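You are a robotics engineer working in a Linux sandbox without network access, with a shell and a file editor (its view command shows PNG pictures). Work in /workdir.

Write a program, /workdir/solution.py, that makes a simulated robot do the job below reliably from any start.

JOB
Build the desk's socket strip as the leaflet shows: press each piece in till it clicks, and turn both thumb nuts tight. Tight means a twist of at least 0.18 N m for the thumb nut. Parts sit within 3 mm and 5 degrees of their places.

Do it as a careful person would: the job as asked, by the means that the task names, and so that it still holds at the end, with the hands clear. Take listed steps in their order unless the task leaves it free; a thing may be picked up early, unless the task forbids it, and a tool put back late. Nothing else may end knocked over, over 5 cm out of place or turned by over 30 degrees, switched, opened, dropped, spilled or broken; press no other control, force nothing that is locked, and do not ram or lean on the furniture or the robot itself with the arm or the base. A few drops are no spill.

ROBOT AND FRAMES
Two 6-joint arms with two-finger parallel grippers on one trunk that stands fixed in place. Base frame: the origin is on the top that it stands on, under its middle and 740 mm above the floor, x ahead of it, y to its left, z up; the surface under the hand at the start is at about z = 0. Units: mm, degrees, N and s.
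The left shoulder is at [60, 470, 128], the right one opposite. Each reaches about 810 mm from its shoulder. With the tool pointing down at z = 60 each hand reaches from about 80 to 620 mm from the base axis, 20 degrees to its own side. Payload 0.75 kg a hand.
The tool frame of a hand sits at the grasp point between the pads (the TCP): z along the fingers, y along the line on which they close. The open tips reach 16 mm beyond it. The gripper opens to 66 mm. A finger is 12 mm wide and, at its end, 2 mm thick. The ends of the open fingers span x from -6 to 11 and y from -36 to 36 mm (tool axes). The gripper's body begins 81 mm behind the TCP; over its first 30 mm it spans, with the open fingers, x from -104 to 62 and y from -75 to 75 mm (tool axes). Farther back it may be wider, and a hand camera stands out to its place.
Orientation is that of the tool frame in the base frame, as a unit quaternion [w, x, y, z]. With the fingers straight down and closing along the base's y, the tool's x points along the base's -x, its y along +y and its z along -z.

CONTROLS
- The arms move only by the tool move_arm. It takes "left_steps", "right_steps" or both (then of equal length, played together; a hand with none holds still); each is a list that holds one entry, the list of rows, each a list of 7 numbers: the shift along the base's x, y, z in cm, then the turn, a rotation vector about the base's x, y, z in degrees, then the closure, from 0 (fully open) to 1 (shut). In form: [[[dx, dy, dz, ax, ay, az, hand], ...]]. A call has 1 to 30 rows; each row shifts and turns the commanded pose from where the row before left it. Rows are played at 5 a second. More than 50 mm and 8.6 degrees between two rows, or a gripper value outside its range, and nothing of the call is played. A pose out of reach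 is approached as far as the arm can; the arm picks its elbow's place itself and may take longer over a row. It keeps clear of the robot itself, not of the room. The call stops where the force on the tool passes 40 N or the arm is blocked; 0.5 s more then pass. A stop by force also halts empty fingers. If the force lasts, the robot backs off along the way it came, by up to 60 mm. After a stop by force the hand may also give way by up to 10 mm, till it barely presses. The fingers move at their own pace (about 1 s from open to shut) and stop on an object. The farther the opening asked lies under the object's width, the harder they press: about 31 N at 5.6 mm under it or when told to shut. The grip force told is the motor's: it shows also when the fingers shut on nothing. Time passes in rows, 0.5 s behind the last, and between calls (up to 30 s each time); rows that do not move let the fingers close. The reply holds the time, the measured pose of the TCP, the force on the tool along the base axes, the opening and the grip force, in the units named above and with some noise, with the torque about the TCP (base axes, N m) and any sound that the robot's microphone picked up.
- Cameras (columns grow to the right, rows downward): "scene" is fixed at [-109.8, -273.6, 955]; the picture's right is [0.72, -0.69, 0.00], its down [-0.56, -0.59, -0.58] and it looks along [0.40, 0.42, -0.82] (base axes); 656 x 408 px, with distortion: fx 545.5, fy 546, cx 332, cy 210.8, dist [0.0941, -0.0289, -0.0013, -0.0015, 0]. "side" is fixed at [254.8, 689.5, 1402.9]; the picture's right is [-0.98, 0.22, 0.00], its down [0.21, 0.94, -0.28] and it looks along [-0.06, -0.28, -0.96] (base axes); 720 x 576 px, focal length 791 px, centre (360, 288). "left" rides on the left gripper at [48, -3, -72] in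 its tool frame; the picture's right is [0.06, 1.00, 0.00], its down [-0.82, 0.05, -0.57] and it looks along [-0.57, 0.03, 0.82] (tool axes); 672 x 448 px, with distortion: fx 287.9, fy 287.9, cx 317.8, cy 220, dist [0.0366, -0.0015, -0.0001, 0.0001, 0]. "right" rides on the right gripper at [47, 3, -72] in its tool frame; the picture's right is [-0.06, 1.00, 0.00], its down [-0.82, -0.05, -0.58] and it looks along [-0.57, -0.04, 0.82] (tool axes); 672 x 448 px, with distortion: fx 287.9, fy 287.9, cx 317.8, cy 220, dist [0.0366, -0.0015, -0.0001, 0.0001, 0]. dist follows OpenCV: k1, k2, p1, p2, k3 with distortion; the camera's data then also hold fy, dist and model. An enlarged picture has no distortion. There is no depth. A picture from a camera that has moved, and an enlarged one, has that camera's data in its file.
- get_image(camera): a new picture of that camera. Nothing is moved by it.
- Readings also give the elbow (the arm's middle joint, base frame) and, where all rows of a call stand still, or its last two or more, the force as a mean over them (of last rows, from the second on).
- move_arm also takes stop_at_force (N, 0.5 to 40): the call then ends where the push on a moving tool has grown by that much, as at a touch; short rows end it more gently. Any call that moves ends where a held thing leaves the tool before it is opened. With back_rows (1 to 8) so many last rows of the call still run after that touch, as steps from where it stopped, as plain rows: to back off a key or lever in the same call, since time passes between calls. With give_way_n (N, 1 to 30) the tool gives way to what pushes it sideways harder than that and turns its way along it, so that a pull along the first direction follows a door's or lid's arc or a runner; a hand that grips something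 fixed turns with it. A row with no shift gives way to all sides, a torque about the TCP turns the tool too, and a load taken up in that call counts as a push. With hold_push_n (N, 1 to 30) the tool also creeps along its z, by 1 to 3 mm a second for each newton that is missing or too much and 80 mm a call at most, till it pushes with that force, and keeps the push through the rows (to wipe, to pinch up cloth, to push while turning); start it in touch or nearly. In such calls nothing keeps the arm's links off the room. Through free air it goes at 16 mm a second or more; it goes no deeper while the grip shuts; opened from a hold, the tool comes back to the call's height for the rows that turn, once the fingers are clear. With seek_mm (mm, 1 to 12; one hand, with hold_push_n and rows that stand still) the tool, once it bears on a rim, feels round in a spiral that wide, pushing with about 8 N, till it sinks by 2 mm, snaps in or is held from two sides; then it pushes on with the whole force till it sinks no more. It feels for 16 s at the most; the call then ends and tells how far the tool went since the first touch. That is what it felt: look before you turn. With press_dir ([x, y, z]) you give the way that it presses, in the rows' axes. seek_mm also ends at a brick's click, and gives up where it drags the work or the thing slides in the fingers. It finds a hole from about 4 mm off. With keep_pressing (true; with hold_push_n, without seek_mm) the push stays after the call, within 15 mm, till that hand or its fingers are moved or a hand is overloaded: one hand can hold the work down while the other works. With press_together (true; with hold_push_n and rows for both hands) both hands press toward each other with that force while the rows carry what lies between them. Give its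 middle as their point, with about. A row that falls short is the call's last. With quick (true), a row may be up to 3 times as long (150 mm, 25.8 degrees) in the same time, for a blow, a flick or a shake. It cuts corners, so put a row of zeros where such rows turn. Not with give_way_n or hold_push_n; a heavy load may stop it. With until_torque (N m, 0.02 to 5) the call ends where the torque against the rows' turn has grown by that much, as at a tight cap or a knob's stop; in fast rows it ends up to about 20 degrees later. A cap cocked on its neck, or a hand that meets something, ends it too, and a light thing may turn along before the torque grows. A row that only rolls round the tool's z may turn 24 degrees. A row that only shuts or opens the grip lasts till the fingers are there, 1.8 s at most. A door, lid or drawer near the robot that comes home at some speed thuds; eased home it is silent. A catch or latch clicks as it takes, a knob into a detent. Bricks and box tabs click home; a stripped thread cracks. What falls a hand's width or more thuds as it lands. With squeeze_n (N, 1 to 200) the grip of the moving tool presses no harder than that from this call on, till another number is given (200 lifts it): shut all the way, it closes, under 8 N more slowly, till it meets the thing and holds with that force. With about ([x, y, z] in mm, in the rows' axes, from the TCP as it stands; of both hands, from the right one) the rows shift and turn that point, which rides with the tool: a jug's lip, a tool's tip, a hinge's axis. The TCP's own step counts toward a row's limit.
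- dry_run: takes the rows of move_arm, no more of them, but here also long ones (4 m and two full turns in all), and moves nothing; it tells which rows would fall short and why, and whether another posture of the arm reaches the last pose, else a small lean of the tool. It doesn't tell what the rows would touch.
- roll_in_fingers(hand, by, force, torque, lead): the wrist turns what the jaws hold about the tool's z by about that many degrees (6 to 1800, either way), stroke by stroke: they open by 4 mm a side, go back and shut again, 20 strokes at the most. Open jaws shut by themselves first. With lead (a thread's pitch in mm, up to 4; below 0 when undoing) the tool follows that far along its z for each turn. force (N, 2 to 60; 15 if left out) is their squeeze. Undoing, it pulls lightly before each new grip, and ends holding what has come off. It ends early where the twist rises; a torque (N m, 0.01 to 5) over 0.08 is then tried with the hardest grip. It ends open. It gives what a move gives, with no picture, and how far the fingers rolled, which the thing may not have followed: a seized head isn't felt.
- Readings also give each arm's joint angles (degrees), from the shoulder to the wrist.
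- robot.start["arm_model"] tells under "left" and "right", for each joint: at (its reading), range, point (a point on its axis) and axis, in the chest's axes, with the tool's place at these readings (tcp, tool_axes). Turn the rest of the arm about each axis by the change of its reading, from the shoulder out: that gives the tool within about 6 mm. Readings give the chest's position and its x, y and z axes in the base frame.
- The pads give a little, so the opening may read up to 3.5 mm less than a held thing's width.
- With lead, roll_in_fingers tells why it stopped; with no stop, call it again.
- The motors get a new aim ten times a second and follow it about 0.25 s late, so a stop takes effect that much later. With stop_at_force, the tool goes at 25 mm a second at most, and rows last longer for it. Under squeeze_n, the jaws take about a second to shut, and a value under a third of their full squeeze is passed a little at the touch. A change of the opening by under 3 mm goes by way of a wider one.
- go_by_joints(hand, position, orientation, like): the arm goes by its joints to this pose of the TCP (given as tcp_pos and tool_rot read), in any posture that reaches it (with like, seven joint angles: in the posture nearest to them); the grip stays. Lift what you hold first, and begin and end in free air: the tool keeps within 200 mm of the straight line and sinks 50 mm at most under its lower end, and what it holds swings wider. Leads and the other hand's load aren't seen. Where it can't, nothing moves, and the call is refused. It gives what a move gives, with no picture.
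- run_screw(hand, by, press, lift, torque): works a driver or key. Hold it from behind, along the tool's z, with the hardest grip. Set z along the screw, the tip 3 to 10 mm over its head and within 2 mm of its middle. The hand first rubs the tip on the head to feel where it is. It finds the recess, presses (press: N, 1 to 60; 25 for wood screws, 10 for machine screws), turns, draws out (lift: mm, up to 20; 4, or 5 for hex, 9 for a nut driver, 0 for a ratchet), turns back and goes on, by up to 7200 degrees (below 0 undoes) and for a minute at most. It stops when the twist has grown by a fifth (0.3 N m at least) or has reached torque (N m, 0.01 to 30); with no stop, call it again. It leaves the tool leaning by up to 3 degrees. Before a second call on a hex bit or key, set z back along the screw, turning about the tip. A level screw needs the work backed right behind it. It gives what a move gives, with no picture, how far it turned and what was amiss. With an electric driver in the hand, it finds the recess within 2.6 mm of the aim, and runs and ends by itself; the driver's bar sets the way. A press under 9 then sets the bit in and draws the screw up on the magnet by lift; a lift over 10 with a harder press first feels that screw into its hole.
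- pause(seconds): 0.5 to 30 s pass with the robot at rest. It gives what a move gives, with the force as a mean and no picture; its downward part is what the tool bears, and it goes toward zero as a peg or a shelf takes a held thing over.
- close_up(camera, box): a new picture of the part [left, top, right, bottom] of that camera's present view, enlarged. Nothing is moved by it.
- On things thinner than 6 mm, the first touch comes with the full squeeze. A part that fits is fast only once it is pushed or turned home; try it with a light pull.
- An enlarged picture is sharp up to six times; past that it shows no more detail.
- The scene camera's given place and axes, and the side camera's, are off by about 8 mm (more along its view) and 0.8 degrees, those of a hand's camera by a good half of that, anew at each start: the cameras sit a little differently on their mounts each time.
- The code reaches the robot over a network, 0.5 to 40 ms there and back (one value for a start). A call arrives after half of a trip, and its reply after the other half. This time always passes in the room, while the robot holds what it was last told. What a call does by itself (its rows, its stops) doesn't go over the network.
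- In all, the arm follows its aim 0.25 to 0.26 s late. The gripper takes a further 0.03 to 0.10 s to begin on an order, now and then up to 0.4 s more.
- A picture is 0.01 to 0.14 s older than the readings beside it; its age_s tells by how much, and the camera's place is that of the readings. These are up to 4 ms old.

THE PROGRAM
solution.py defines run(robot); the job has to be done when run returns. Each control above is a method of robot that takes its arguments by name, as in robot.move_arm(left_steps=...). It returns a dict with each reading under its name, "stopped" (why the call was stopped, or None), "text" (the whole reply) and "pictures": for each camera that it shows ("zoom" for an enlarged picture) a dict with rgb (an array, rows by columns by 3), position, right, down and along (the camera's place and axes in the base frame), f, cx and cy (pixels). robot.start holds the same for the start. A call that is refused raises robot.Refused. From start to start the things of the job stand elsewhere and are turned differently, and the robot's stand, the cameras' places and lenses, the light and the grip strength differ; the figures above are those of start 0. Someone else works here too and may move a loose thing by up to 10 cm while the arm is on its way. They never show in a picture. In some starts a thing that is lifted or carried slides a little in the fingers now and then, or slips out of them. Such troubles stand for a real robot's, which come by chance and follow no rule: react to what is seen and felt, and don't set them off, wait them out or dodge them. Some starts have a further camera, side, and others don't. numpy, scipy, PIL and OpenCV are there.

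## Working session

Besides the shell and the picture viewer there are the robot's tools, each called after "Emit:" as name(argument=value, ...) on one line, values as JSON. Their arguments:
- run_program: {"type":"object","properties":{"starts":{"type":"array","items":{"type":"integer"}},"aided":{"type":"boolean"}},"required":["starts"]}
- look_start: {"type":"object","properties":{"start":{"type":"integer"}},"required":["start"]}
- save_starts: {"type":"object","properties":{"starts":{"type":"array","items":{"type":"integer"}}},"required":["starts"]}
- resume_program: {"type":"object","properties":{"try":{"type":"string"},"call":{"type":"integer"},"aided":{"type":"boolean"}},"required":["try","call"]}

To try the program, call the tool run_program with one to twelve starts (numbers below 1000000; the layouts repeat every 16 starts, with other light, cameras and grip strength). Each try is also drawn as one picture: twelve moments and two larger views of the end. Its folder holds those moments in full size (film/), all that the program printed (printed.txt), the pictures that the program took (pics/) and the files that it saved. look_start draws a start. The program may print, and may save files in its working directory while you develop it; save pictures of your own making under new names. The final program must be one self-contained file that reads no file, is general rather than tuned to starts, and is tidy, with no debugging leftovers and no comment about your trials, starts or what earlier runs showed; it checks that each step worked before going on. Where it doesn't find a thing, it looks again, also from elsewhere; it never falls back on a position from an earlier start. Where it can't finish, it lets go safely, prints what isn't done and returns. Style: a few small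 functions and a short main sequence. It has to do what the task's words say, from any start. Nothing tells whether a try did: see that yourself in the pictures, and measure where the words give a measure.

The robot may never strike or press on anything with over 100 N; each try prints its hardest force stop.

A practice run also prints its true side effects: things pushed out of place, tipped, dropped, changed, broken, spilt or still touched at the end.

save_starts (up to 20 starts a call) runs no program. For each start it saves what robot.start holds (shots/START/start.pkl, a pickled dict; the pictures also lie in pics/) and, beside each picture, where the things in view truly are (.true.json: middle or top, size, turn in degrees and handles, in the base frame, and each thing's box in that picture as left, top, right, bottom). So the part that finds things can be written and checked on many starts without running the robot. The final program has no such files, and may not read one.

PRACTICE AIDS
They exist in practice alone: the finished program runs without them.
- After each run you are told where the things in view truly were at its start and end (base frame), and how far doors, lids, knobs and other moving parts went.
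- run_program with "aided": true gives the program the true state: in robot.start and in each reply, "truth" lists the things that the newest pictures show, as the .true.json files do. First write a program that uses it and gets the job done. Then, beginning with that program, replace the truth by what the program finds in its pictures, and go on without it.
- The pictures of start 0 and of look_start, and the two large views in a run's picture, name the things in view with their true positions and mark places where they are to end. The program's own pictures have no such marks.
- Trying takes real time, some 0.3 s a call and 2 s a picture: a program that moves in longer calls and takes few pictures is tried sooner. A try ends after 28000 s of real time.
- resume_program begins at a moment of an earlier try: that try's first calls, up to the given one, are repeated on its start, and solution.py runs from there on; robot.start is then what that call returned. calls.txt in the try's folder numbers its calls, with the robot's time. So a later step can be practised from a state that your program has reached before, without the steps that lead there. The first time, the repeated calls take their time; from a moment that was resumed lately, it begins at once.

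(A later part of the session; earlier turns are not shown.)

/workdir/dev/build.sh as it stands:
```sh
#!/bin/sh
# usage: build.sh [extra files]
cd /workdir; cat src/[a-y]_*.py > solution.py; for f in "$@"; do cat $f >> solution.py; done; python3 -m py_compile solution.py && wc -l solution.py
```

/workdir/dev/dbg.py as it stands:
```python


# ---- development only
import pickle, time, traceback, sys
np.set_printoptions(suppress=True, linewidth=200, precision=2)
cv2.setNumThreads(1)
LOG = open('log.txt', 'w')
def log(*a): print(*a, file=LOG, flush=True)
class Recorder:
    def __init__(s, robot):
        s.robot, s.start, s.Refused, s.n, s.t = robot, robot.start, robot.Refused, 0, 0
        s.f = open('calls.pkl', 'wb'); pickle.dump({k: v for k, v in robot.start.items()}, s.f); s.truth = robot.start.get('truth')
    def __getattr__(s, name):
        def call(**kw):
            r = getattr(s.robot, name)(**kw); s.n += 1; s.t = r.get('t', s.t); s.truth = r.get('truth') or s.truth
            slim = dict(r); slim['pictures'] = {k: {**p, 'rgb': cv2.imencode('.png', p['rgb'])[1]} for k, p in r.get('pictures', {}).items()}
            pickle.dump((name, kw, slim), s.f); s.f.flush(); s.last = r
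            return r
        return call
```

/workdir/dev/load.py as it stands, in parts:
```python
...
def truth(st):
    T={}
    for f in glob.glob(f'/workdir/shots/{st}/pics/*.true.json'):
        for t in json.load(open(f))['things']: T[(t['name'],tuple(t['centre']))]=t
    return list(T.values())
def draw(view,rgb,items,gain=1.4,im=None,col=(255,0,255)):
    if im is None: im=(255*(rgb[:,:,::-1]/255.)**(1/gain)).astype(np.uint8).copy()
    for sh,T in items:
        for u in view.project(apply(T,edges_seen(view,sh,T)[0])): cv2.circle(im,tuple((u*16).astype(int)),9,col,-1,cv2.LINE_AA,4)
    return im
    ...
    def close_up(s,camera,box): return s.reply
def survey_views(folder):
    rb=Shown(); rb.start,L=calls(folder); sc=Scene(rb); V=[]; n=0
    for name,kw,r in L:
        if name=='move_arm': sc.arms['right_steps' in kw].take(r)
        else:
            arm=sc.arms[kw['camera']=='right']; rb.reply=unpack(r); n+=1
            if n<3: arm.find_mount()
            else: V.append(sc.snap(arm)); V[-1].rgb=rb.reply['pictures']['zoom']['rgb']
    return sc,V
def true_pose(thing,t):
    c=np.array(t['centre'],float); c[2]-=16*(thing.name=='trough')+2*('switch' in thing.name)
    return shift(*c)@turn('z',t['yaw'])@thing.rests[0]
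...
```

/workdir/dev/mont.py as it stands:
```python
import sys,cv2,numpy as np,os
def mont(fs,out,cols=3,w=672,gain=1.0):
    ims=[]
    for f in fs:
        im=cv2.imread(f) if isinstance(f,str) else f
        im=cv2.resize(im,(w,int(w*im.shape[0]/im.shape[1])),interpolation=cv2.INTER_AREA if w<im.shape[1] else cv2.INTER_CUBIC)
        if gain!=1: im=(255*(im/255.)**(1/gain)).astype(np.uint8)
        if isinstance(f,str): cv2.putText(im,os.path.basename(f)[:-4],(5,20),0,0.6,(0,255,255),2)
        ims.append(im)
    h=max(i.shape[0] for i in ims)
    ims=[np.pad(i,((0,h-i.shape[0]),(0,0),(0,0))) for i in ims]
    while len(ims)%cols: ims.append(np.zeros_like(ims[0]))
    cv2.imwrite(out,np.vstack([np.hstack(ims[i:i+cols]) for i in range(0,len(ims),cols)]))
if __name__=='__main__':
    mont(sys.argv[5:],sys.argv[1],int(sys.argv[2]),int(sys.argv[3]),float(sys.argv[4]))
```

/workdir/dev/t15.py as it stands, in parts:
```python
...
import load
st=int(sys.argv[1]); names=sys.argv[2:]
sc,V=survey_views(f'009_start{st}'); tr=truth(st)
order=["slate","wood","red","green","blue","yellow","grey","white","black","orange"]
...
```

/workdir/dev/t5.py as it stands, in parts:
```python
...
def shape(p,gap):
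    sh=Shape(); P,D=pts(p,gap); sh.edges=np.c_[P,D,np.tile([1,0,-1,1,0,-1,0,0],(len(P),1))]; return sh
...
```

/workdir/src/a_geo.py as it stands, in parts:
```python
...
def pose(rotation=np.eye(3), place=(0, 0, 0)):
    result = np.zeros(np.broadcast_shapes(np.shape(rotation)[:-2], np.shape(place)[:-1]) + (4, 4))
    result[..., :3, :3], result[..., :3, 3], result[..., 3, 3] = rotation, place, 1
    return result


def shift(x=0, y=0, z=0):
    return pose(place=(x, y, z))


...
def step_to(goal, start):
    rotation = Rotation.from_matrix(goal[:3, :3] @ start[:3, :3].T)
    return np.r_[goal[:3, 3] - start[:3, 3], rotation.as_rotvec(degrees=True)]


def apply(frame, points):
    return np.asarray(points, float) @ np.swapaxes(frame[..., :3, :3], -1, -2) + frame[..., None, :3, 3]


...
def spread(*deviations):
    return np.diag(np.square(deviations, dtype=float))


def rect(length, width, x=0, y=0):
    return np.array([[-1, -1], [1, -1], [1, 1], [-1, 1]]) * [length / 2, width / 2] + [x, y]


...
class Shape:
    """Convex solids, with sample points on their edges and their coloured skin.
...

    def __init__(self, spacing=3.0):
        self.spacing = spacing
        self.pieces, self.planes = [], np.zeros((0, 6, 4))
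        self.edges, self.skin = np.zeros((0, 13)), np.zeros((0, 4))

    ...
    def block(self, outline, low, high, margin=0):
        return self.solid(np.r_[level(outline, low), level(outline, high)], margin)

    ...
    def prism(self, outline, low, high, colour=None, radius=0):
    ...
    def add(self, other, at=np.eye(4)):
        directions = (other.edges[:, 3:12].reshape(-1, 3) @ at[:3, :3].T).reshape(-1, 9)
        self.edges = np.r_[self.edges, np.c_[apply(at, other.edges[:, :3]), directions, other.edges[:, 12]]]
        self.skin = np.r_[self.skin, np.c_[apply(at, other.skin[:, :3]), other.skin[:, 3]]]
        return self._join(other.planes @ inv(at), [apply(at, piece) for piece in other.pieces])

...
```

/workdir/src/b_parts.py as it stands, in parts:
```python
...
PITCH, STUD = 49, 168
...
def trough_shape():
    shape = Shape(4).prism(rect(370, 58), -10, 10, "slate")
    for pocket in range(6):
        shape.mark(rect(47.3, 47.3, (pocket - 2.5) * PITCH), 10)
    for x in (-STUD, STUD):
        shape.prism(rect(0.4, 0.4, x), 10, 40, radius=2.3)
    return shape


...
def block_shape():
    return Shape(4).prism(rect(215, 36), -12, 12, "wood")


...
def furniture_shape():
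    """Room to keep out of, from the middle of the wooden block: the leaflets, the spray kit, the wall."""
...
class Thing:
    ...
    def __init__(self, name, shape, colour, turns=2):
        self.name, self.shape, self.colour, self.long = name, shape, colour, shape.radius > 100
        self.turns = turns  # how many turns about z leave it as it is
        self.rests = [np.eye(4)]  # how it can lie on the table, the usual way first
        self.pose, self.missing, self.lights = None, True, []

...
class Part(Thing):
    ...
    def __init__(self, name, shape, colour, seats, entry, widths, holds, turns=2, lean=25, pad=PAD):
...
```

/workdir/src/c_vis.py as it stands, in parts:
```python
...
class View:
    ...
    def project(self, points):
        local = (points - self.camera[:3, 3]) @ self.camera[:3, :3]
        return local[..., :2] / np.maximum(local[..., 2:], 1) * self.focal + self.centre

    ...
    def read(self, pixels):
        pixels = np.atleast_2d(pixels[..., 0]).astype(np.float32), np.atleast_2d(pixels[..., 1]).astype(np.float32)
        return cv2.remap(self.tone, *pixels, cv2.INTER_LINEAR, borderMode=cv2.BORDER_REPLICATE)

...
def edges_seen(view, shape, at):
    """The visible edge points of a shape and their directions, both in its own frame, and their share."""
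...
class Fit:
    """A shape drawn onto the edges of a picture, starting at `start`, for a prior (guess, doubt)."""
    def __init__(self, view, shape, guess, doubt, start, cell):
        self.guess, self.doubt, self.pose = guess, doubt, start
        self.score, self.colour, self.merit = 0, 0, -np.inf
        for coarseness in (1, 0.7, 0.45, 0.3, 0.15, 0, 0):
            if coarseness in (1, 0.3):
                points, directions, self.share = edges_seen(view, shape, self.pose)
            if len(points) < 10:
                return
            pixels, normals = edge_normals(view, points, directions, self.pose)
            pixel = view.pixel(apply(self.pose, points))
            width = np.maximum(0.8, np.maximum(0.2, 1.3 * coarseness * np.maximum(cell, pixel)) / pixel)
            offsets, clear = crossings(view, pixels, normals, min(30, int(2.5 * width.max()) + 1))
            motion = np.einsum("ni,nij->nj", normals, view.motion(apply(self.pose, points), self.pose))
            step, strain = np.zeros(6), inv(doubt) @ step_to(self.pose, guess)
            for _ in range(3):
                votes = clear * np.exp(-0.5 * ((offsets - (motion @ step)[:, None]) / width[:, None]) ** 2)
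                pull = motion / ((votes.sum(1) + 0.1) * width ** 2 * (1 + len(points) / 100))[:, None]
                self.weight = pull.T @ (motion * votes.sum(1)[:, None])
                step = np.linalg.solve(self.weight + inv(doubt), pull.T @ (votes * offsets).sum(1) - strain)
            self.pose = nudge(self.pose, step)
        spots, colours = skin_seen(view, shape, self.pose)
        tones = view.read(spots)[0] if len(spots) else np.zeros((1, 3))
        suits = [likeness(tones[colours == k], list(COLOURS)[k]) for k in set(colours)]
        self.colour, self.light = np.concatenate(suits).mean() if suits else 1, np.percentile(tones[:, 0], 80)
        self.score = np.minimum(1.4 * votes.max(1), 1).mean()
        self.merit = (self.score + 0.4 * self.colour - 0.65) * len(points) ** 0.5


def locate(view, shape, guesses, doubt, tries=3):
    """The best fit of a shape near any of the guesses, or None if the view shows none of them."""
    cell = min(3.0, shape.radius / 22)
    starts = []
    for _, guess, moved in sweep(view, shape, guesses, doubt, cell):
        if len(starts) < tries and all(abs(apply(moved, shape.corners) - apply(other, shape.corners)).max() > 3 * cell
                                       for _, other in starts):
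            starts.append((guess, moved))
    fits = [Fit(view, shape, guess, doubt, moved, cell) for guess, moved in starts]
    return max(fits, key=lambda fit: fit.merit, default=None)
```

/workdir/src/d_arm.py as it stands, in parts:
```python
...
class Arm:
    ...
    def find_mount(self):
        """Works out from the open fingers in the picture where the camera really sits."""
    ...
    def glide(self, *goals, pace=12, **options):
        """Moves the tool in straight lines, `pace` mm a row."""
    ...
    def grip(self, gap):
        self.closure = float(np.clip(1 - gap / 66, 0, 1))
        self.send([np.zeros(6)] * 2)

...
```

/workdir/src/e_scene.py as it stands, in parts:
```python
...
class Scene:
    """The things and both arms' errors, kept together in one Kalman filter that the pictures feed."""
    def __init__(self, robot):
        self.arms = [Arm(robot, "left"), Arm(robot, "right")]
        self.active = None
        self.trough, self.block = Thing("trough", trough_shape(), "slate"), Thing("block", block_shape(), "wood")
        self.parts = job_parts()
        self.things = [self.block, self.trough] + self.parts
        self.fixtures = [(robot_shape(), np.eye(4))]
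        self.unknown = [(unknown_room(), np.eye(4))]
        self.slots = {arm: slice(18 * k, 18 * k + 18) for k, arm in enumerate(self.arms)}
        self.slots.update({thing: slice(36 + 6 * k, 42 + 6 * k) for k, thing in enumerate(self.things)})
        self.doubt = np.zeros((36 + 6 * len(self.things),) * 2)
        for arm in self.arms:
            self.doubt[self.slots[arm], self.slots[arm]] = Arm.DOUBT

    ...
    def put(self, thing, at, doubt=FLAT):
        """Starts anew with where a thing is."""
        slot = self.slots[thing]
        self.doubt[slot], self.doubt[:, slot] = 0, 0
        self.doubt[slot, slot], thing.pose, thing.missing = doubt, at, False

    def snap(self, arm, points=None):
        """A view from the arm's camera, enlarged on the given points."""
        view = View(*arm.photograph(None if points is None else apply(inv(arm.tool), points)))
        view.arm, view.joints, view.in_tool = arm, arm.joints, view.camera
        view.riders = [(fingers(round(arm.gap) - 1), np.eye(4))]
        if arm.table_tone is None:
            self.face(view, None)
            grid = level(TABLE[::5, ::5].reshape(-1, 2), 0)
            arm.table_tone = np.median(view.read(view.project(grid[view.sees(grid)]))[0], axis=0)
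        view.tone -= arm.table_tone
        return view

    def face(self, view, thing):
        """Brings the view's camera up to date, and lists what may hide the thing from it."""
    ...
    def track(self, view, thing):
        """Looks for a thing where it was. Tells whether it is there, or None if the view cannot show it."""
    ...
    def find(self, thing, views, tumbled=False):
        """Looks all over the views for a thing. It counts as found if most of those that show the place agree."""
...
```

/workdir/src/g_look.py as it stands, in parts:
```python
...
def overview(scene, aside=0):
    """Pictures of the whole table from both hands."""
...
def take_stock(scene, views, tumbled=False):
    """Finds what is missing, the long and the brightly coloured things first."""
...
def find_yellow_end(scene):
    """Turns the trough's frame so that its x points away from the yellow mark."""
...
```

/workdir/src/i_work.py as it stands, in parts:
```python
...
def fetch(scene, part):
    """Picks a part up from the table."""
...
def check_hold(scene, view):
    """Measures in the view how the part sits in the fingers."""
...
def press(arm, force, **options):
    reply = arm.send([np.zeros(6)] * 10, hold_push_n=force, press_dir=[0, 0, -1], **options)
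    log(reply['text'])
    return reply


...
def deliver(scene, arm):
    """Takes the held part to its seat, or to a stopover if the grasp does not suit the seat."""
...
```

```bash
cd /workdir; python3 - <<'E'
import sys; sys.path.insert(0,'dev')
from load import *
print([t for t in truth(12) if 'insert' in t['name'] or 'spray' in t['name']])
E
cat >> dev/dbg.py <<'E'
def checkpoint(scene, robot, label):
    st = dict(start={k: v for k, v in robot.start.items()}, doubt=scene.doubt, fixtures=[at for _, at in scene.fixtures], done=scene.done, seats=[list(p.seats) for p in scene.parts],
              things=[(t.pose, t.missing) for t in scene.things], active=scene.active and scene.active.side,
              arms=[{**{k: getattr(a, k) for k in 'errors play closure grasp width mount table_tone joints reading gap last_look'.split()}, 'cam': a.lens.camera, 'held': a.held and scene.parts.index(a.held)} for a in scene.arms])
    pickle.dump(st, open(f'cp{robot.n}.pkl', 'wb')); log(f'== checkpoint {robot.n} t={robot.t} cpu={time.process_time():.0f} {label}')
def restore(robot, path):
    st = pickle.load(open(path, 'rb')); robot.start = st['start']; robot.n = int(path.split('cp')[-1][:-4]); scene = Scene(robot); scene.doubt = st['doubt']; scene.unknown = []
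    scene.fixtures += [(furniture_shape(), at) for at in st['fixtures'][1:]]
    for t, (at, m) in zip(scene.things, st['things']): t.pose, t.missing = at, m
    for a, d in zip(scene.arms, st['arms']):
        a.lens.camera = d.pop('cam'); h = d.pop('held'); a.__dict__.update(d); a.held = None if h is None else scene.parts[h]
        if a.side == st['active']: scene.active = a
    for k, seat in st['done']: scene.settle(scene.parts[k], seat)
    return scene
def show(view, items, name):
    im = (255 * np.clip(np.exp(view.tone[..., :1] + np.dstack([-view.tone[..., 2] * 2 / 3, view.tone[..., 2] / 3 - view.tone[..., 1] / 2, view.tone[..., 2] / 3 + view.tone[..., 1] / 2])) * .5, 0, 1) ** .7).astype(np.uint8).copy()
    for (sh, T), col in zip(items, ((255, 0, 255), (0, 255, 255), (255, 255, 0))):
        for u in view.project(apply(T, edges_seen(view, sh, T)[0])): cv2.circle(im, tuple((u * 16).astype(int)), 10, col, -1, cv2.LINE_AA, 4)
    cv2.imwrite(name, im, [cv2.IMWRITE_JPEG_QUALITY, 88])
_locate = locate; CUR = {}
def locate(view, shape, guesses, doubt, tries=3):
    f = _locate(view, shape, guesses, doubt, tries)
    if CUR.get('on') and f and f.score:
        CUR['k'] = CUR.get('k', 0) + 1; name = f"f{CUR['robot'].n:03d}_{CUR['k']}.jpg"; show(view, [(shape, f.pose)], name)
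        log(f'   {name} r{shape.radius:.0f} s{f.score:.2f} c{f.colour:.2f} sh{f.share:.2f}', step_to(f.pose, f.guess))
    return f
E
python3 - <<'E'
p='/workdir/src/e_scene.py'; s=open(p).read()
s=s.replace("""    def snap(self""","""    def settle(self, part, seat):
        \"\"\"Makes a fitted part one with the trough.\"\"\"
        self.trough.shape.add(part.shape, seat)
        part.seats[:] = [other for other in part.seats if norm((other - seat)[:2, 3]) > 5]
        part.pose, part.missing, part.fitted = None, False, True
        self.done.append((self.parts.index(part), seat))

    def snap(self""").replace("self.active = None","self.active, self.done = None, []")
open(p,'w').write(s)
E
cat > dev/p2.py <<'E'
def install(scene, arm, seat):
    part, trough = arm.held, scene.trough
    goal = trough.pose @ seat @ arm.grasp
    arm.glide(shift(z=part.entry - 3) @ goal, pace=3)
    log('engaged', step_to(arm.tool, goal), scene.robot.last[arm.side + '_contact_force'])
    press(arm, 25, seek_mm=3)
    log('pressed', step_to(arm.tool, goal), arm.gap)
    view = scene.snap(arm); check_hold(scene, view); scene.track(view, trough); scene.face(view, None)
    log('held at', step_to(inv(trough.pose) @ view.tool @ inv(arm.grasp), seat))
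    arm.grip(arm.width + 8); log('opened', step_to(arm.tool, goal), arm.gap); arm.held = None
    arm.glide(HOVER @ arm.tool)
    view = scene.snap(arm); scene.track(view, trough); scene.face(view, None)
    f = locate(view, part.shape, [trough.pose @ seat], spread(1, 1, 4, 2, 2, 2))
    log('seated at', step_to(inv(trough.pose) @ f.pose, seat))
    scene.settle(part, seat)
def run(robot):
    robot = Recorder(robot); CUR['robot'] = robot
    if RESUME: scene = restore(robot, RESUME)
    else:
        scene = Scene(robot)
        for arm in scene.arms: arm.find_mount()
        take_stock(scene, overview(scene)); CUR['on'] = 1
        log([t.name for t in scene.things if t.missing]); find_yellow_end(scene); log(scene.trough.pose); checkpoint(scene, robot, 'survey')
    scene.robot = robot; CUR['on'] = 1
    for part in scene.parts[:UPTO]:
        for k in range(5):
            if part.fitted: break
            holder = [a for a in scene.arms if a.held]
            if holder: deliver(scene, holder[0])
            else: fetch(scene, part)
            checkpoint(scene, robot, part.name)
E
echo "RESUME=None; UPTO=3" > dev/cfg.py; dev/build.sh dev/dbg.py dev/cfg.py dev/p2.py
```

```text
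[{'name': 'yellow network insert', 'centre': [310.0, -99.0, 15.0], 'size': [15.0, 17.0, 30.0], 'yaw': 27.0, 'tilt': 0, 'foot_top_z': [0.0, 30.0]}, {'name': 'yellow network insert', 'centre': [186.0, -299.0, 15.0], 'size': [15.0, 17.0, 30.0], 'yaw': -28.0, 'tilt': 0, 'foot_top_z': [0.0, 30.0]}]
1301 solution.py
```

Emit:
run_program(starts=[4,0])

```text
start 4: the program crashed; ended at 111 s after 40 calls; force stops 0; side effects: module switch is still touched; picture: runs/010_start4/film.png
truly, at the start (base frame, mm): socket trough middle [230.0, 170.0, 26.0], turned -90.0 degrees; face frame middle [355.0, 170.0, 8.0], turned -90.0 degrees; black switch module middle [276.0, 452.0, 19.0], turned -57.0 degrees; grey fuse module middle [440.0, 427.0, 17.0], turned 73.0 degrees; white socket module middle [418.0, 507.0, 17.0], turned 155.0 degrees; red socket module middle [434.0, 179.0, 17.0], turned 45.0 degrees; green charging module middle [153.0, 345.0, 17.0], turned -112.0 degrees; blue network module middle [355.0, 428.0, 17.0], turned -121.0 degrees; thumb nut middle [294.0, 60.0, 8.0], turned 11.0 degrees; yellow network insert middle [233.0, -46.0, 15.0], turned -35.0 degrees; thumb nut middle [362.0, -146.0, 8.0], turned 41.0 degrees; yellow network insert middle [147.0, 155.0, 15.0], turned -121.0 degrees; white charger middle [437.0, 3.0, 12.0], turned -34.0 degrees; black charger middle [93.0, -50.0, 12.0], turned -12.0 degrees; orange fuse carrier middle [476.0, -164.0, 15.0], turned 43.0 degrees; blue label bottle middle [370.0, -378.0, 67.0], turned -90.0 degrees
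truly, at the end (base frame, mm): socket trough middle [230.0, 170.0, 26.0], turned -90.0 degrees; face frame middle [355.0, 170.0, 8.0], turned -90.0 degrees; black switch module middle [232.0, 290.0, 65.0], turned -90.0 degrees; grey fuse module middle [440.0, 427.0, 17.0], turned 73.0 degrees; white socket module middle [418.0, 507.0, 17.0], turned 155.0 degrees; red socket module middle [434.0, 179.0, 17.0], turned 45.0 degrees; green charging module middle [153.0, 345.0, 17.0], turned -112.0 degrees; blue network module middle [355.0, 428.0, 17.0], turned -121.0 degrees; thumb nut middle [294.0, 60.0, 8.0], turned 11.0 degrees; yellow network insert middle [233.0, -46.0, 15.0], turned -35.0 degrees; thumb nut middle [362.0, -146.0, 8.0], turned 41.0 degrees; yellow network insert middle [147.0, 155.0, 15.0], turned -121.0 degrees; white charger middle [437.0, 3.0, 12.0], turned -34.0 degrees; black charger middle [93.0, -50.0, 12.0], turned -12.0 degrees; orange fuse carrier middle [476.0, -164.0, 15.0], turned 43.0 degrees; red label bottle middle [280.0, -378.0, 67.0], turned -90.0 degrees
Traceback (most recent call last):
  File "solution.py", line 1299, in run
    if holder: deliver(scene, holder[0])
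               ~~~~~~~^^^^^^^^^^^^^^^^^^
  File "solution.py", line 1223, in deliver
    line_up(scene, arm, seat)
    ~~~~~~~^^^^^^^^^^^^^^^^^^
  File "solution.py", line 1186, in line_up
    raise Trouble("the trough is not where it was")
<run_path>.Trouble: the trough is not where it was

start 0: the program crashed; ended at 95 s after 31 calls; force stops 0; side effects: none; picture: runs/010_start0/film.png
truly, at the start (base frame, mm): socket trough middle [287.0, 245.0, 26.0], turned -91.0 degrees; face frame middle [378.0, 228.0, 8.0], turned -92.0 degrees; black switch module middle [179.0, 573.0, 19.0], turned 138.0 degrees; grey fuse module middle [408.0, 482.0, 17.0], turned -84.0 degrees; white socket module middle [498.0, 579.0, 17.0], turned -47.0 degrees; red socket module middle [230.0, 498.0, 17.0], turned 77.0 degrees; green charging module middle [61.0, 325.0, 17.0], turned -61.0 degrees; blue network module middle [343.0, 587.0, 17.0], turned -17.0 degrees; thumb nut middle [533.0, -42.0, 8.0], turned -21.0 degrees; yellow network insert middle [200.0, 18.0, 15.0], turned -21.0 degrees; thumb nut middle [448.0, 22.0, 8.0], turned -4.0 degrees; yellow network insert middle [221.0, 88.0, 15.0], turned -22.0 degrees; white charger middle [440.0, -150.0, 12.0], turned 120.0 degrees; black charger middle [250.0, -134.0, 12.0], turned -126.0 degrees; orange fuse carrier middle [383.0, 13.0, 15.0], turned 100.0 degrees; red spray head middle [251.0, -240.0, 37.0], turned -90.0 degrees
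truly, at the end (base frame, mm): socket trough middle [287.0, 245.0, 26.0], turned -91.0 degrees; face frame middle [378.0, 228.0, 8.0], turned -92.0 degrees; black switch module middle [179.0, 573.0, 19.0], turned 138.0 degrees; grey fuse module middle [408.0, 482.0, 17.0], turned -84.0 degrees; white socket module middle [498.0, 579.0, 17.0], turned -47.0 degrees; red socket module middle [230.0, 498.0, 17.0], turned 77.0 degrees; green charging module middle [61.0, 325.0, 17.0], turned -61.0 degrees; blue network module middle [343.0, 587.0, 17.0], turned -17.0 degrees; thumb nut middle [533.0, -42.0, 8.0], turned -21.0 degrees; yellow network insert middle [200.0, 18.0, 15.0], turned -21.0 degrees; thumb nut middle [448.0, 22.0, 8.0], turned -4.0 degrees; yellow network insert middle [221.0, 88.0, 15.0], turned -22.0 degrees; white charger middle [440.0, -150.0, 12.0], turned 120.0 degrees; black charger middle [250.0, -134.0, 12.0], turned -126.0 degrees; orange fuse carrier middle [383.0, 13.0, 15.0], turned 100.0 degrees; spray caddy middle [299.0, -550.0, 21.0], turned -90.0 degrees
Traceback (most recent call last):
  File "solution.py", line 1300, in run
    else: fetch(scene, part)
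          ~~~~~^^^^^^^^^^^^^
  File "solution.py", line 1139, in fetch
    arm, index = choose_grasp(scene, part)
                 ~~~~~~~~~~~~^^^^^^^^^^^^^
  File "solution.py", line 1103, in choose_grasp
    cost = grip_cost(scene, arm, part, part.pose @ part.grasps, part.widths + 14) + 3 * part.ranks
                                       ~~~~~~~~~~^~~~~~~~~~~~~
ValueError: matmul: Input operand 0 does not have enough dimensions (has 0, gufunc core with signature (n?,k),(k,m?)->(n?,m?) requires 1)
```

```bash
cd /workdir; cat runs/010_start4/log.txt; head -20 runs/010_start0/log.txt; rm -f v/a.png; python3 dev/mont.py v/a.png 3 560 1 runs/010_start4/f0*.jpg
```

```text
['yellow network insert', 'yellow network insert', 'orange fuse carrier']
   f031_1.jpg r188 s0.83 c0.89 sh0.46 [ 2.14  1.    5.36  0.17  0.09 -2.92]
[[  0.01   1.     0.   234.72]
 [ -1.     0.01  -0.   168.94]
 [ -0.    -0.     1.    10.22]
 [  0.     0.     0.     1.  ]]
== checkpoint 31 t=95.0 cpu=35 survey
   f033_2.jpg r36 s0.86 c0.91 sh1.00 [ 1.85 -1.61  0.22  0.08  0.03 -0.1 ]
   f035_3.jpg r36 s0.83 c0.91 sh1.00 [-1.59  0.33 -1.15  0.02  0.18 -0.01]
== checkpoint 38 t=106.9 cpu=36 black switch module
   f040_4.jpg r36 s0.85 c0.86 sh0.92 [-0.95  0.02 -0.89  0.29 -0.12  0.02]
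['block', 'black switch module', 'white socket module', 'thumb nut', 'thumb nut']
   f031_1.jpg r188 s0.45 c0.90 sh0.46 [ -6.09 -12.99  10.38  -0.86  -1.43  -2.43]
[[ -0.08   1.     0.   312.12]
 [ -1.    -0.08  -0.   238.04]
 [ -0.    -0.     1.    10.04]
 [  0.     0.     0.     1.  ]]
== checkpoint 31 t=94.5 cpu=40 survey
```

View /workdir/v/a.png

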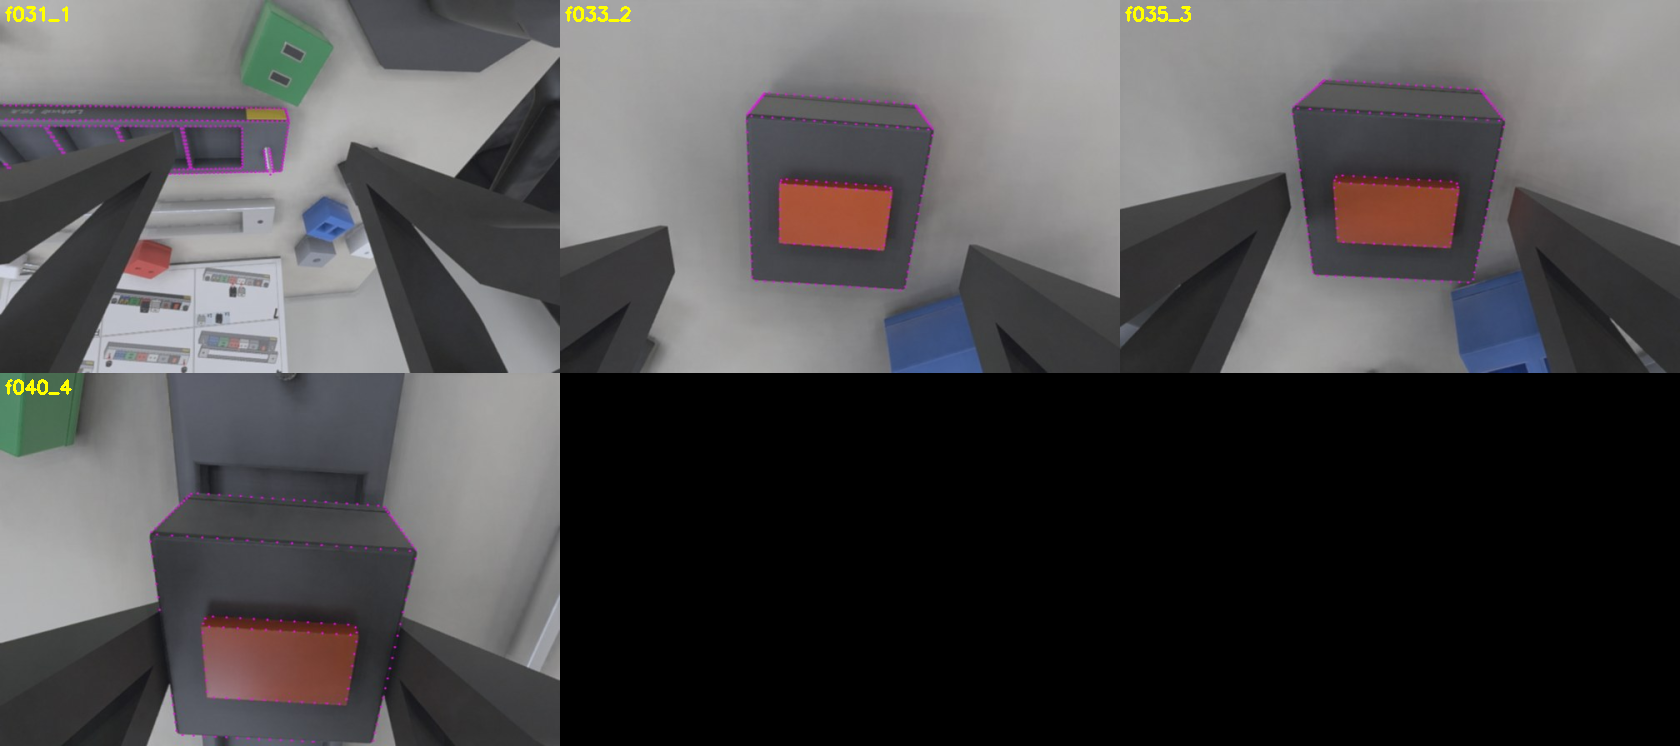

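```bash
cd /workdir/dev; python3 - <<'E'
s=open('load.py').read()
s=s.replace("def survey_views(folder):","def survey_views(folder,most=11):").replace("            if n<3: arm.find_mount()\n","            if n<3: arm.find_mount()\n            elif len(V)>=most: break\n")
open('load.py','w').write(s)
s=open('t15.py').read()
s=s.replace("st=int(sys.argv[1]); names","st=int(sys.argv[1].split('start')[1])%16; names").replace("survey_views(f'009_start{st}')","survey_views(sys.argv[1])")
open('t15.py','w').write(s)
E
rm -f ../v/a.png; python3 t15.py 010_start4 insert orange | head -30;  python3 t15.py 010_start0 trough block
```

```text
[([233.0, -46.0, 15.0], -35.0), ([147.0, 155.0, 15.0], -121.0)]
yellow ne 5 24 [241. -42.  14.] 140 s0.82 c0.93 sh1.00 m6.7
yellow ne 5 4 [241. -42.  14.] 142 s0.83 c0.93 sh1.00 m6.8
yellow ne 0 4 [228. -55.  15.] 152 s0.35 c0.00 sh1.00 m-3.6
yellow ne 1 4 [257. -64.  15.] -128 s0.52 c0.38 sh1.00 m0.2
yellow ne 2 4 [227. -36.  18.] 148 s0.37 c0.00 sh1.00 m-3.5
yellow ne 3 4 [242. -57.  12.] 132 s0.39 c0.11 sh1.00 m-2.6
-> False None
[([233.0, -46.0, 15.0], -35.0), ([147.0, 155.0, 15.0], -121.0)]
yellow ne 5 24 [241. -42.  14.] 140 s0.83 c0.93 sh1.00 m6.8
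yellow ne 5 4 [241. -42.  14.] 142 s0.83 c0.93 sh1.00 m6.8
yellow ne 0 4 [235. -58.  14.] 147 s0.37 c0.00 sh1.00 m-3.5
yellow ne 1 4 [257. -64.  15.] -128 s0.52 c0.38 sh1.00 m0.2
yellow ne 2 4 [227. -36.  18.] 148 s0.37 c0.00 sh1.00 m-3.4
yellow ne 3 4 [242. -57.  12.] 133 s0.40 c0.12 sh1.00 m-2.5
-> False None
[([476.0, -164.0, 15.0], 43.0)]
orange fu 2 4 [ 483. -200.   15.] 25 s0.70 c0.81 sh1.00 m3.5
orange fu 3 4 [ 484. -189.   15.] 8 s0.76 c0.91 sh0.39 m2.9
orange fu 6 4 [ 488. -160.   11.] 26 s0.66 c0.91 sh1.00 m3.8
orange fu 2 4 [463. 146.  15.] 1 s0.32 c0.76 sh0.96 m-0.2
orange fu 0 4 [443. 129.  16.] 0 s0.39 c0.90 sh1.00 m1.0
orange fu 0 4 [415. 144.  16.] -0 s0.38 c0.86 sh1.00 m0.8
orange fu 6 4 [439. 206.  15.] 0 s0.86 c0.76 sh0.24 m2.9
orange fu 10 4 [437. 207.  14.] 22 s0.79 c0.57 sh0.49 m2.6
orange fu 6 1 [ 488. -160.   10.] 26 s0.66 c0.91 sh1.00 m3.8
orange fu 2 1 [ 484. -181.   15.] 24 s0.17 c0.00 sh1.00 m-4.5
orange fu 3 1 [ 491. -186.   14.] 25 s0.34 c0.58 sh0.57 m-0.6
orange fu 2 1 [ 483. -200.   15.] 25 s0.70 c0.81 sh1.00 m3.5
orange fu 6 1 [ 492. -178.    9.] 26 s0.34 c0.33 sh1.00 m-1.8
[([287.0, 245.0, 26.0], -91.0)]
trough 4 5 [310. 240.  11.] 88 s0.78 c1.00 sh1.00 m12.4
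trough 10 5 [306. 253.   6.] 89 s0.72 c1.00 sh0.87 m10.3
trough 7 5 [298. 264.  -5.] 88 s0.77 c0.93 sh0.94 m12.2
trough 4 5 [310. 240.  11.] 88 s0.78 c1.00 sh1.00 m12.3
trough 10 5 [307. 299.   4.] 89 s0.61 c0.96 sh1.00 m7.9
trough 7 5 [296. 310. -14.] 89 s0.65 c0.92 sh1.00 m9.2
trough 7 5 [294. 265. -17.] 88 s0.80 c0.99 sh0.98 m13.7
trough 7 15 [294. 265. -18.] 88 s0.81 c0.99 sh0.98 m14.0
trough 4 9 [323. 242.   1.] 85 s0.50 c0.91 sh1.00 m5.0
trough 10 9 [335. 264.  14.] 87 s0.45 c0.89 sh1.00 m3.9
trough 0 13 [274. 268.  32.] 88 s0.56 c0.94 sh0.60 m5.3
trough 8 9 [339. 242.  19.] 87 s0.61 c0.93 sh0.59 m6.5
trough 9 9 [321. 233.  20.] 85 s0.62 c0.95 sh0.77 m7.8
trough 6 9 [325. 256.  15.] 83 s0.77 c1.00 sh0.46 m8.9
trough 1 9 [331. 236.   9.] 84 s0.71 c0.98 sh0.40 m7.3
-> True [44.22 -0.43 -0.01 -4.91]
[]
block 0 5 [391. -32.   5.] 176 s0.54 c0.96 sh1.00 m3.8
block 2 5 [387. -29.  12.] 176 s0.59 c0.94 sh1.00 m4.3
block 0 5 [372. -32.  15.] 176 s0.52 c0.87 sh1.00 m3.0
block 0 5 [416. -35.  15.] 176 s0.58 c0.92 sh0.85 m3.8
block 2 5 [413. -31.  16.] 177 s0.51 c0.85 sh1.00 m2.7
block 2 5 [360. -27.  11.] 176 s0.50 c0.84 sh1.00 m2.5
block 6 5 [ 374. -105.    5.] -8 s0.68 c0.85 sh0.89 m4.9
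block 4 5 [ 382. -122.   18.] 174 s0.65 c0.92 sh0.90 m5.0
block 6 5 [362. -98.  17.] 173 s0.61 c0.86 sh0.89 m3.9
block 6 5 [ 402. -104.   15.] 172 s0.66 c0.88 sh0.90 m4.8
block 4 9 [ 382. -122.   19.] 174 s0.65 c0.92 sh0.90 m5.0
block 0 7 [ 376. -108.   12.] 173 s0.08 c0.00 sh1.00 m-6.4
block 2 7 [ 375. -105.    9.] 176 s0.10 c0.00 sh1.00 m-6.2
block 3 7 [376. -96.  15.] 176 s0.24 c0.00 sh1.00 m-5.7
block 6 7 [ 375. -109.   12.] 172 s0.51 c0.90 sh0.87 m2.8
block 9 7 [380. -82.   4.] 166 s0.42 c0.91 sh0.70 m1.7
block 1 7 [ 353. -123.    8.] 180 s0.25 c0.00 sh0.45 m-3.2
block 5 7 [ 387. -127.   20.] -180 s0.79 c0.86 sh0.09 m2.1
block 6 9 [377. -98.  14.] -7 s0.67 c0.86 sh0.90 m4.7
block 0 7 [388. -73.  15.] -4 s0.28 c0.00 sh1.00 m-5.1
block 2 7 [369. -71.  13.] -7 s0.14 c0.00 sh1.00 m-7.1
block 3 7 [397. -82.  14.] -4 s0.31 c0.16 sh1.00 m-3.8
block 4 7 [ 381. -108.   16.] -2 s0.34 c0.96 sh0.87 m1.0
block 9 7 [388. -79.   5.] -10 s0.60 c0.83 sh0.71 m3.5
block 1 7 [402. -72.  17.] -16 s0.37 c0.26 sh0.24 m-1.3
block 8 7 [398. -91.  20.] -4 s0.41 c0.26 sh0.11 m-0.6
block 6 9 [399. -99.  11.] 173 s0.66 c0.88 sh0.90 m4.8
block 2 7 [403. -78.  14.] 177 s0.20 c0.00 sh1.00 m-6.3
block 3 7 [399. -81.  13.] 176 s0.31 c0.16 sh1.00 m-3.9
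block 0 7 [397. -78.  13.] -179 s0.13 c0.00 sh0.94 m-6.9
block 9 7 [415. -83.   6.] 170 s0.67 c0.84 sh0.76 m4.5
block 4 7 [ 400. -106.   15.] 174 s0.58 c0.94 sh0.81 m4.0
block 1 7 [409. -84.  14.] 170 s0.20 c0.00 sh0.21 m-3.0
-> False None
```

View /workdir/v/a.png

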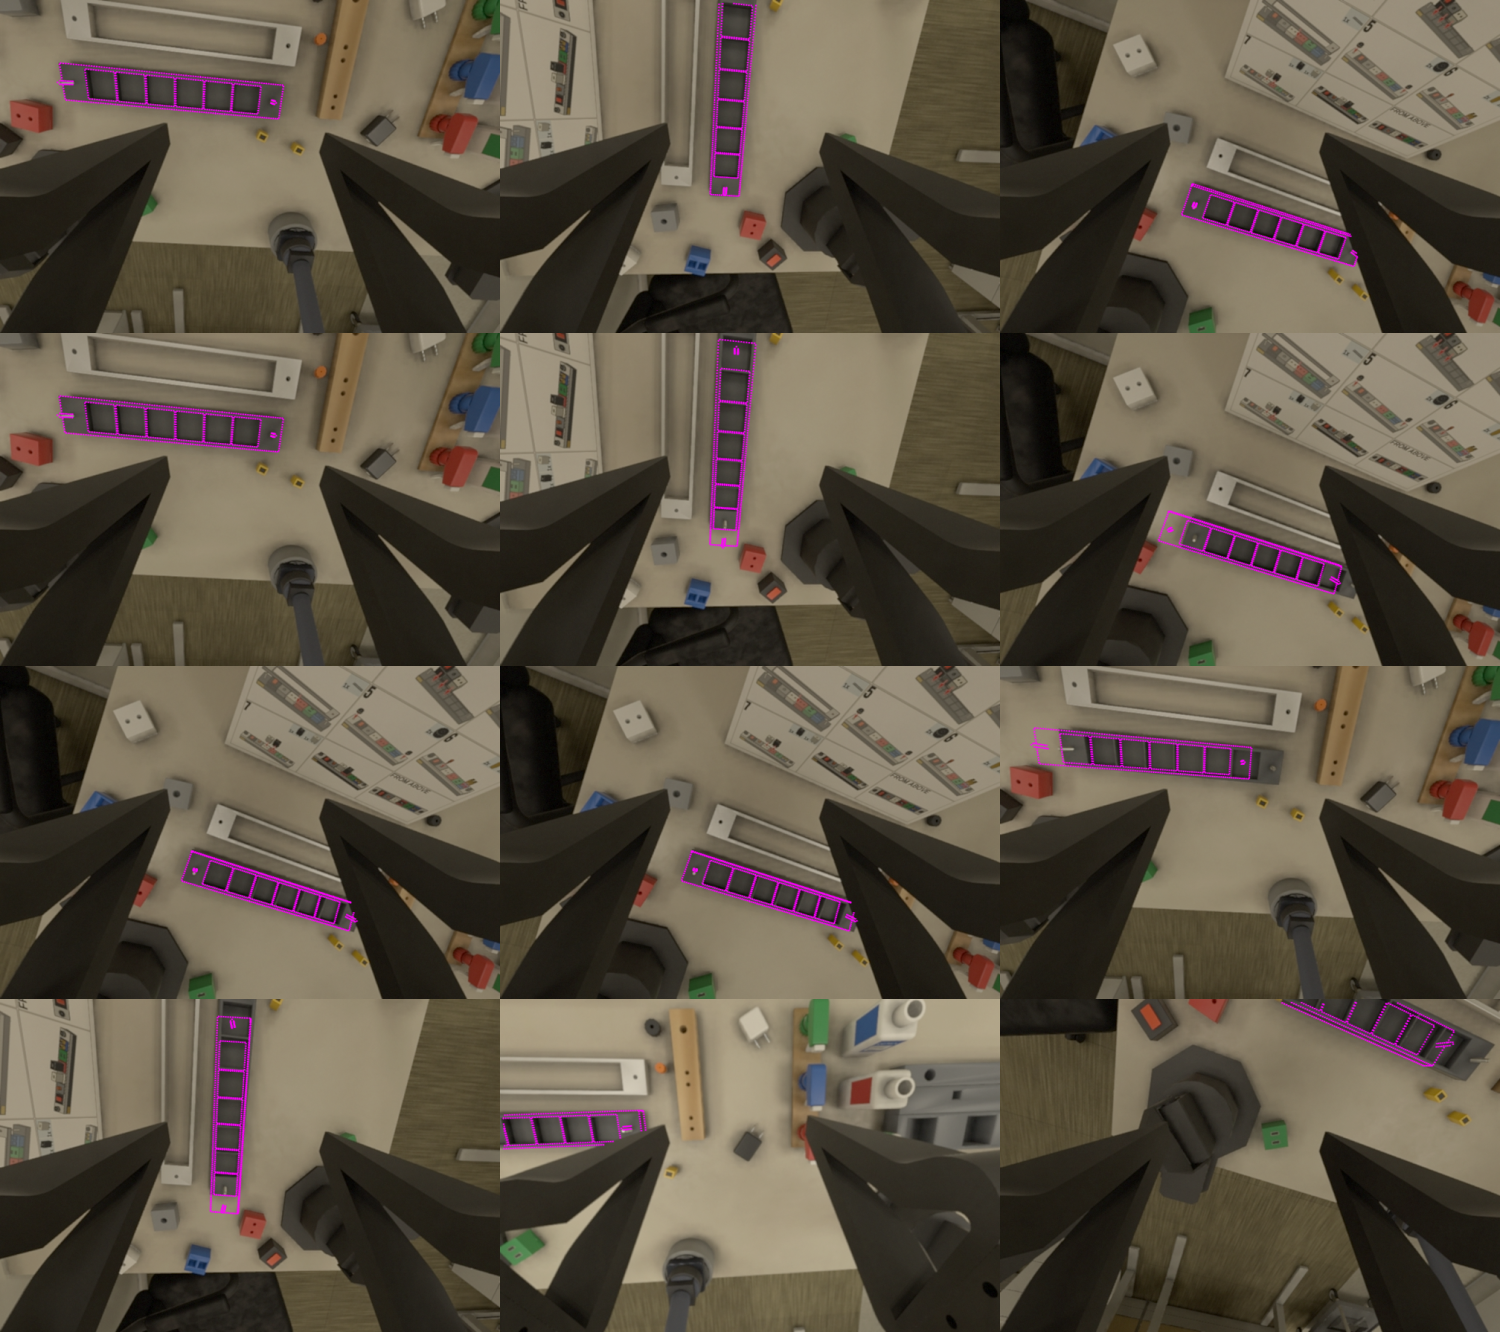

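```bash
cd /workdir; python3 - <<'E'
p='src/c_vis.py'; s=open(p).read()
s=s.replace("""        self.merit = (self.score + 0.4 * self.colour - 0.65) * len(points) ** 0.5
""","""        step = step_to(self.pose, guess)
        self.merit = (self.score + 0.4 * self.colour - 0.65) * len(points) ** 0.5 - np.log1p(step @ inv(doubt) @ step / 10)
""")
s=s.replace("""    return max(fits, key=lambda fit: fit.merit, default=None)
""","""    best = max(fits, key=lambda fit: fit.merit, default=None)
    if best and shape.repeats and doubt[0, 0] + doubt[1, 1] > 100:
        fits += [Fit(view, shape, best.guess, doubt, best.pose @ shift(x), cell) for x in (-shape.repeats, shape.repeats)]
    return max(fits, key=lambda fit: fit.merit, default=None)
""")
open(p,'w').write(s)
p='src/a_geo.py'; s=open(p).read()
s=s.replace("""    def __init__(self, spacing=3.0):
        self.spacing = spacing
""","""    def __init__(self, spacing=3.0, repeats=0):
        self.spacing, self.repeats = spacing, repeats  # a pattern may repeat along x
""")
open(p,'w').write(s)
p='src/b_parts.py'; s=open(p).read()
s=s.replace('shape = Shape(4).prism(rect(370, 58), -10, 10, "slate")','shape = Shape(4, PITCH).prism(rect(370, 58), -10, 10, "slate")')
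open(p,'w').write(s)
E
cat > dev/t18.py <<'E'
from load import *
D=[]
for st in (3,6,7,12):
    sc,V=survey_views(f'009_start{st}'); sc.find(sc.trough,V); sc.find(sc.parts[6],V); sc.find(sc.block,V)
    for k in (0,2,3,4,6):
        v=V[k]; sc.track(v,sc.parts[6]); sc.track(v,sc.trough); sc.track(v,sc.block); sc.face(v,sc.block); D.append((v,sc.block.pose.copy()))
for L,W,H in [(215,36,24),(210,40,24),(210,36,24),(210,38,24),(210,40,30),(210,36,30),(210,40,20),(214,40,24),(206,36,24),(210,34,30),(210,36,36)]:
    sh=Shape(4).prism(rect(L,W),-H/2,H/2,'wood'); S=[]
    for v,at in D:
        f=locate(v,sh,[shift(z=H/2-12)@at],spread(4,4,1.5,.4,.4,1))
        if f and f.score: S.append(f.score)
    print(L,W,H,np.mean(S).round(3),np.median(S).round(3))
E
cd dev; python3 t18.py
```

```text
Traceback (most recent call last):
ValueError: not enough values to unpack (expected 2, got 0)

During handling of the above exception, another exception occurred:

Traceback (most recent call last):
  File "/workdir/dev/t18.py", line 6, in <module>
    v=V[k]; sc.track(v,sc.parts[6]); sc.track(v,sc.trough); sc.track(v,sc.block); sc.face(v,sc.block); D.append((v,sc.block.pose.copy()))
                                                            ~~~~~~~~^^^^^^^^^^^^
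  File "/workdir/src/e_scene.py", line 141, in track
    points, _, share = edges_seen(view, thing.shape, thing.pose)
                       ~~~~~~~~~~^^^^^^^^^^^^^^^^^^^^^^^^^^^^^^^
  File "/workdir/src/c_vis.py", line 60, in edges_seen
    eye = apply(inv(at), view.camera[:3, 3])[0]
                ~~~^^^^
numpy.linalg.LinAlgError: 0-dimensional array given. Array must be at least two-dimensional
```

```bash
cd /workdir/dev; python3 - <<'E'
s=open('t18.py').read()
s=s.replace("sc.find(sc.trough,V); sc.find(sc.parts[6],V); sc.find(sc.block,V)","tr=truth(st); sc.put(sc.block,shift(*{3:(315,-85),6:(362,-120),7:(365,-21),12:(369,-118)}[st],12))\n    for th in (sc.parts[6],sc.trough): sc.put(th,true_pose(th,[t for t in tr if th.name in t['name']][0]),spread(.5,.5,.2,.1,.1,.5))\n    for k in (4,6,7,10,5,0,2,3,4): sc.track(V[k],sc.parts[6]); sc.track(V[k],sc.trough)")
s=s.replace("for L,W,H in","print([d[1][:2,3].round() for d in D[4::5]])\nfor L,W,H in")
s+="\nims=[]\nfor v,at in D[:10]:\n    u=v.project(apply(at,block_shape().corners)); lo=(u.min(0)-15).clip(0).astype(int); hi=(u.max(0)+15).astype(int); im=draw(v,v.rgb,[(block_shape(),at)])[lo[1]:hi[1],lo[0]:hi[0]]; ims.append(im if im.shape[0]<im.shape[1] else np.rot90(im).copy())\nmont(ims,'/workdir/v/a.png',2,700)\n"
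open('t18.py','w').write(s)
E
rm -f ../v/a.png; python3 t18.py
```

```text
[array([314., -80.]), array([ 360., -130.]), array([377., -55.]), array([ 365., -129.])]
215 36 24 0.581 0.676
210 40 24 0.863 0.961
210 36 24 0.612 0.682
210 38 24 0.749 0.799
210 40 30 0.751 0.768
210 36 30 0.641 0.693
210 40 20 0.782 0.867
214 40 24 0.845 0.936
206 36 24 0.614 0.676
210 34 30 0.603 0.646
210 36 36 0.602 0.631
```

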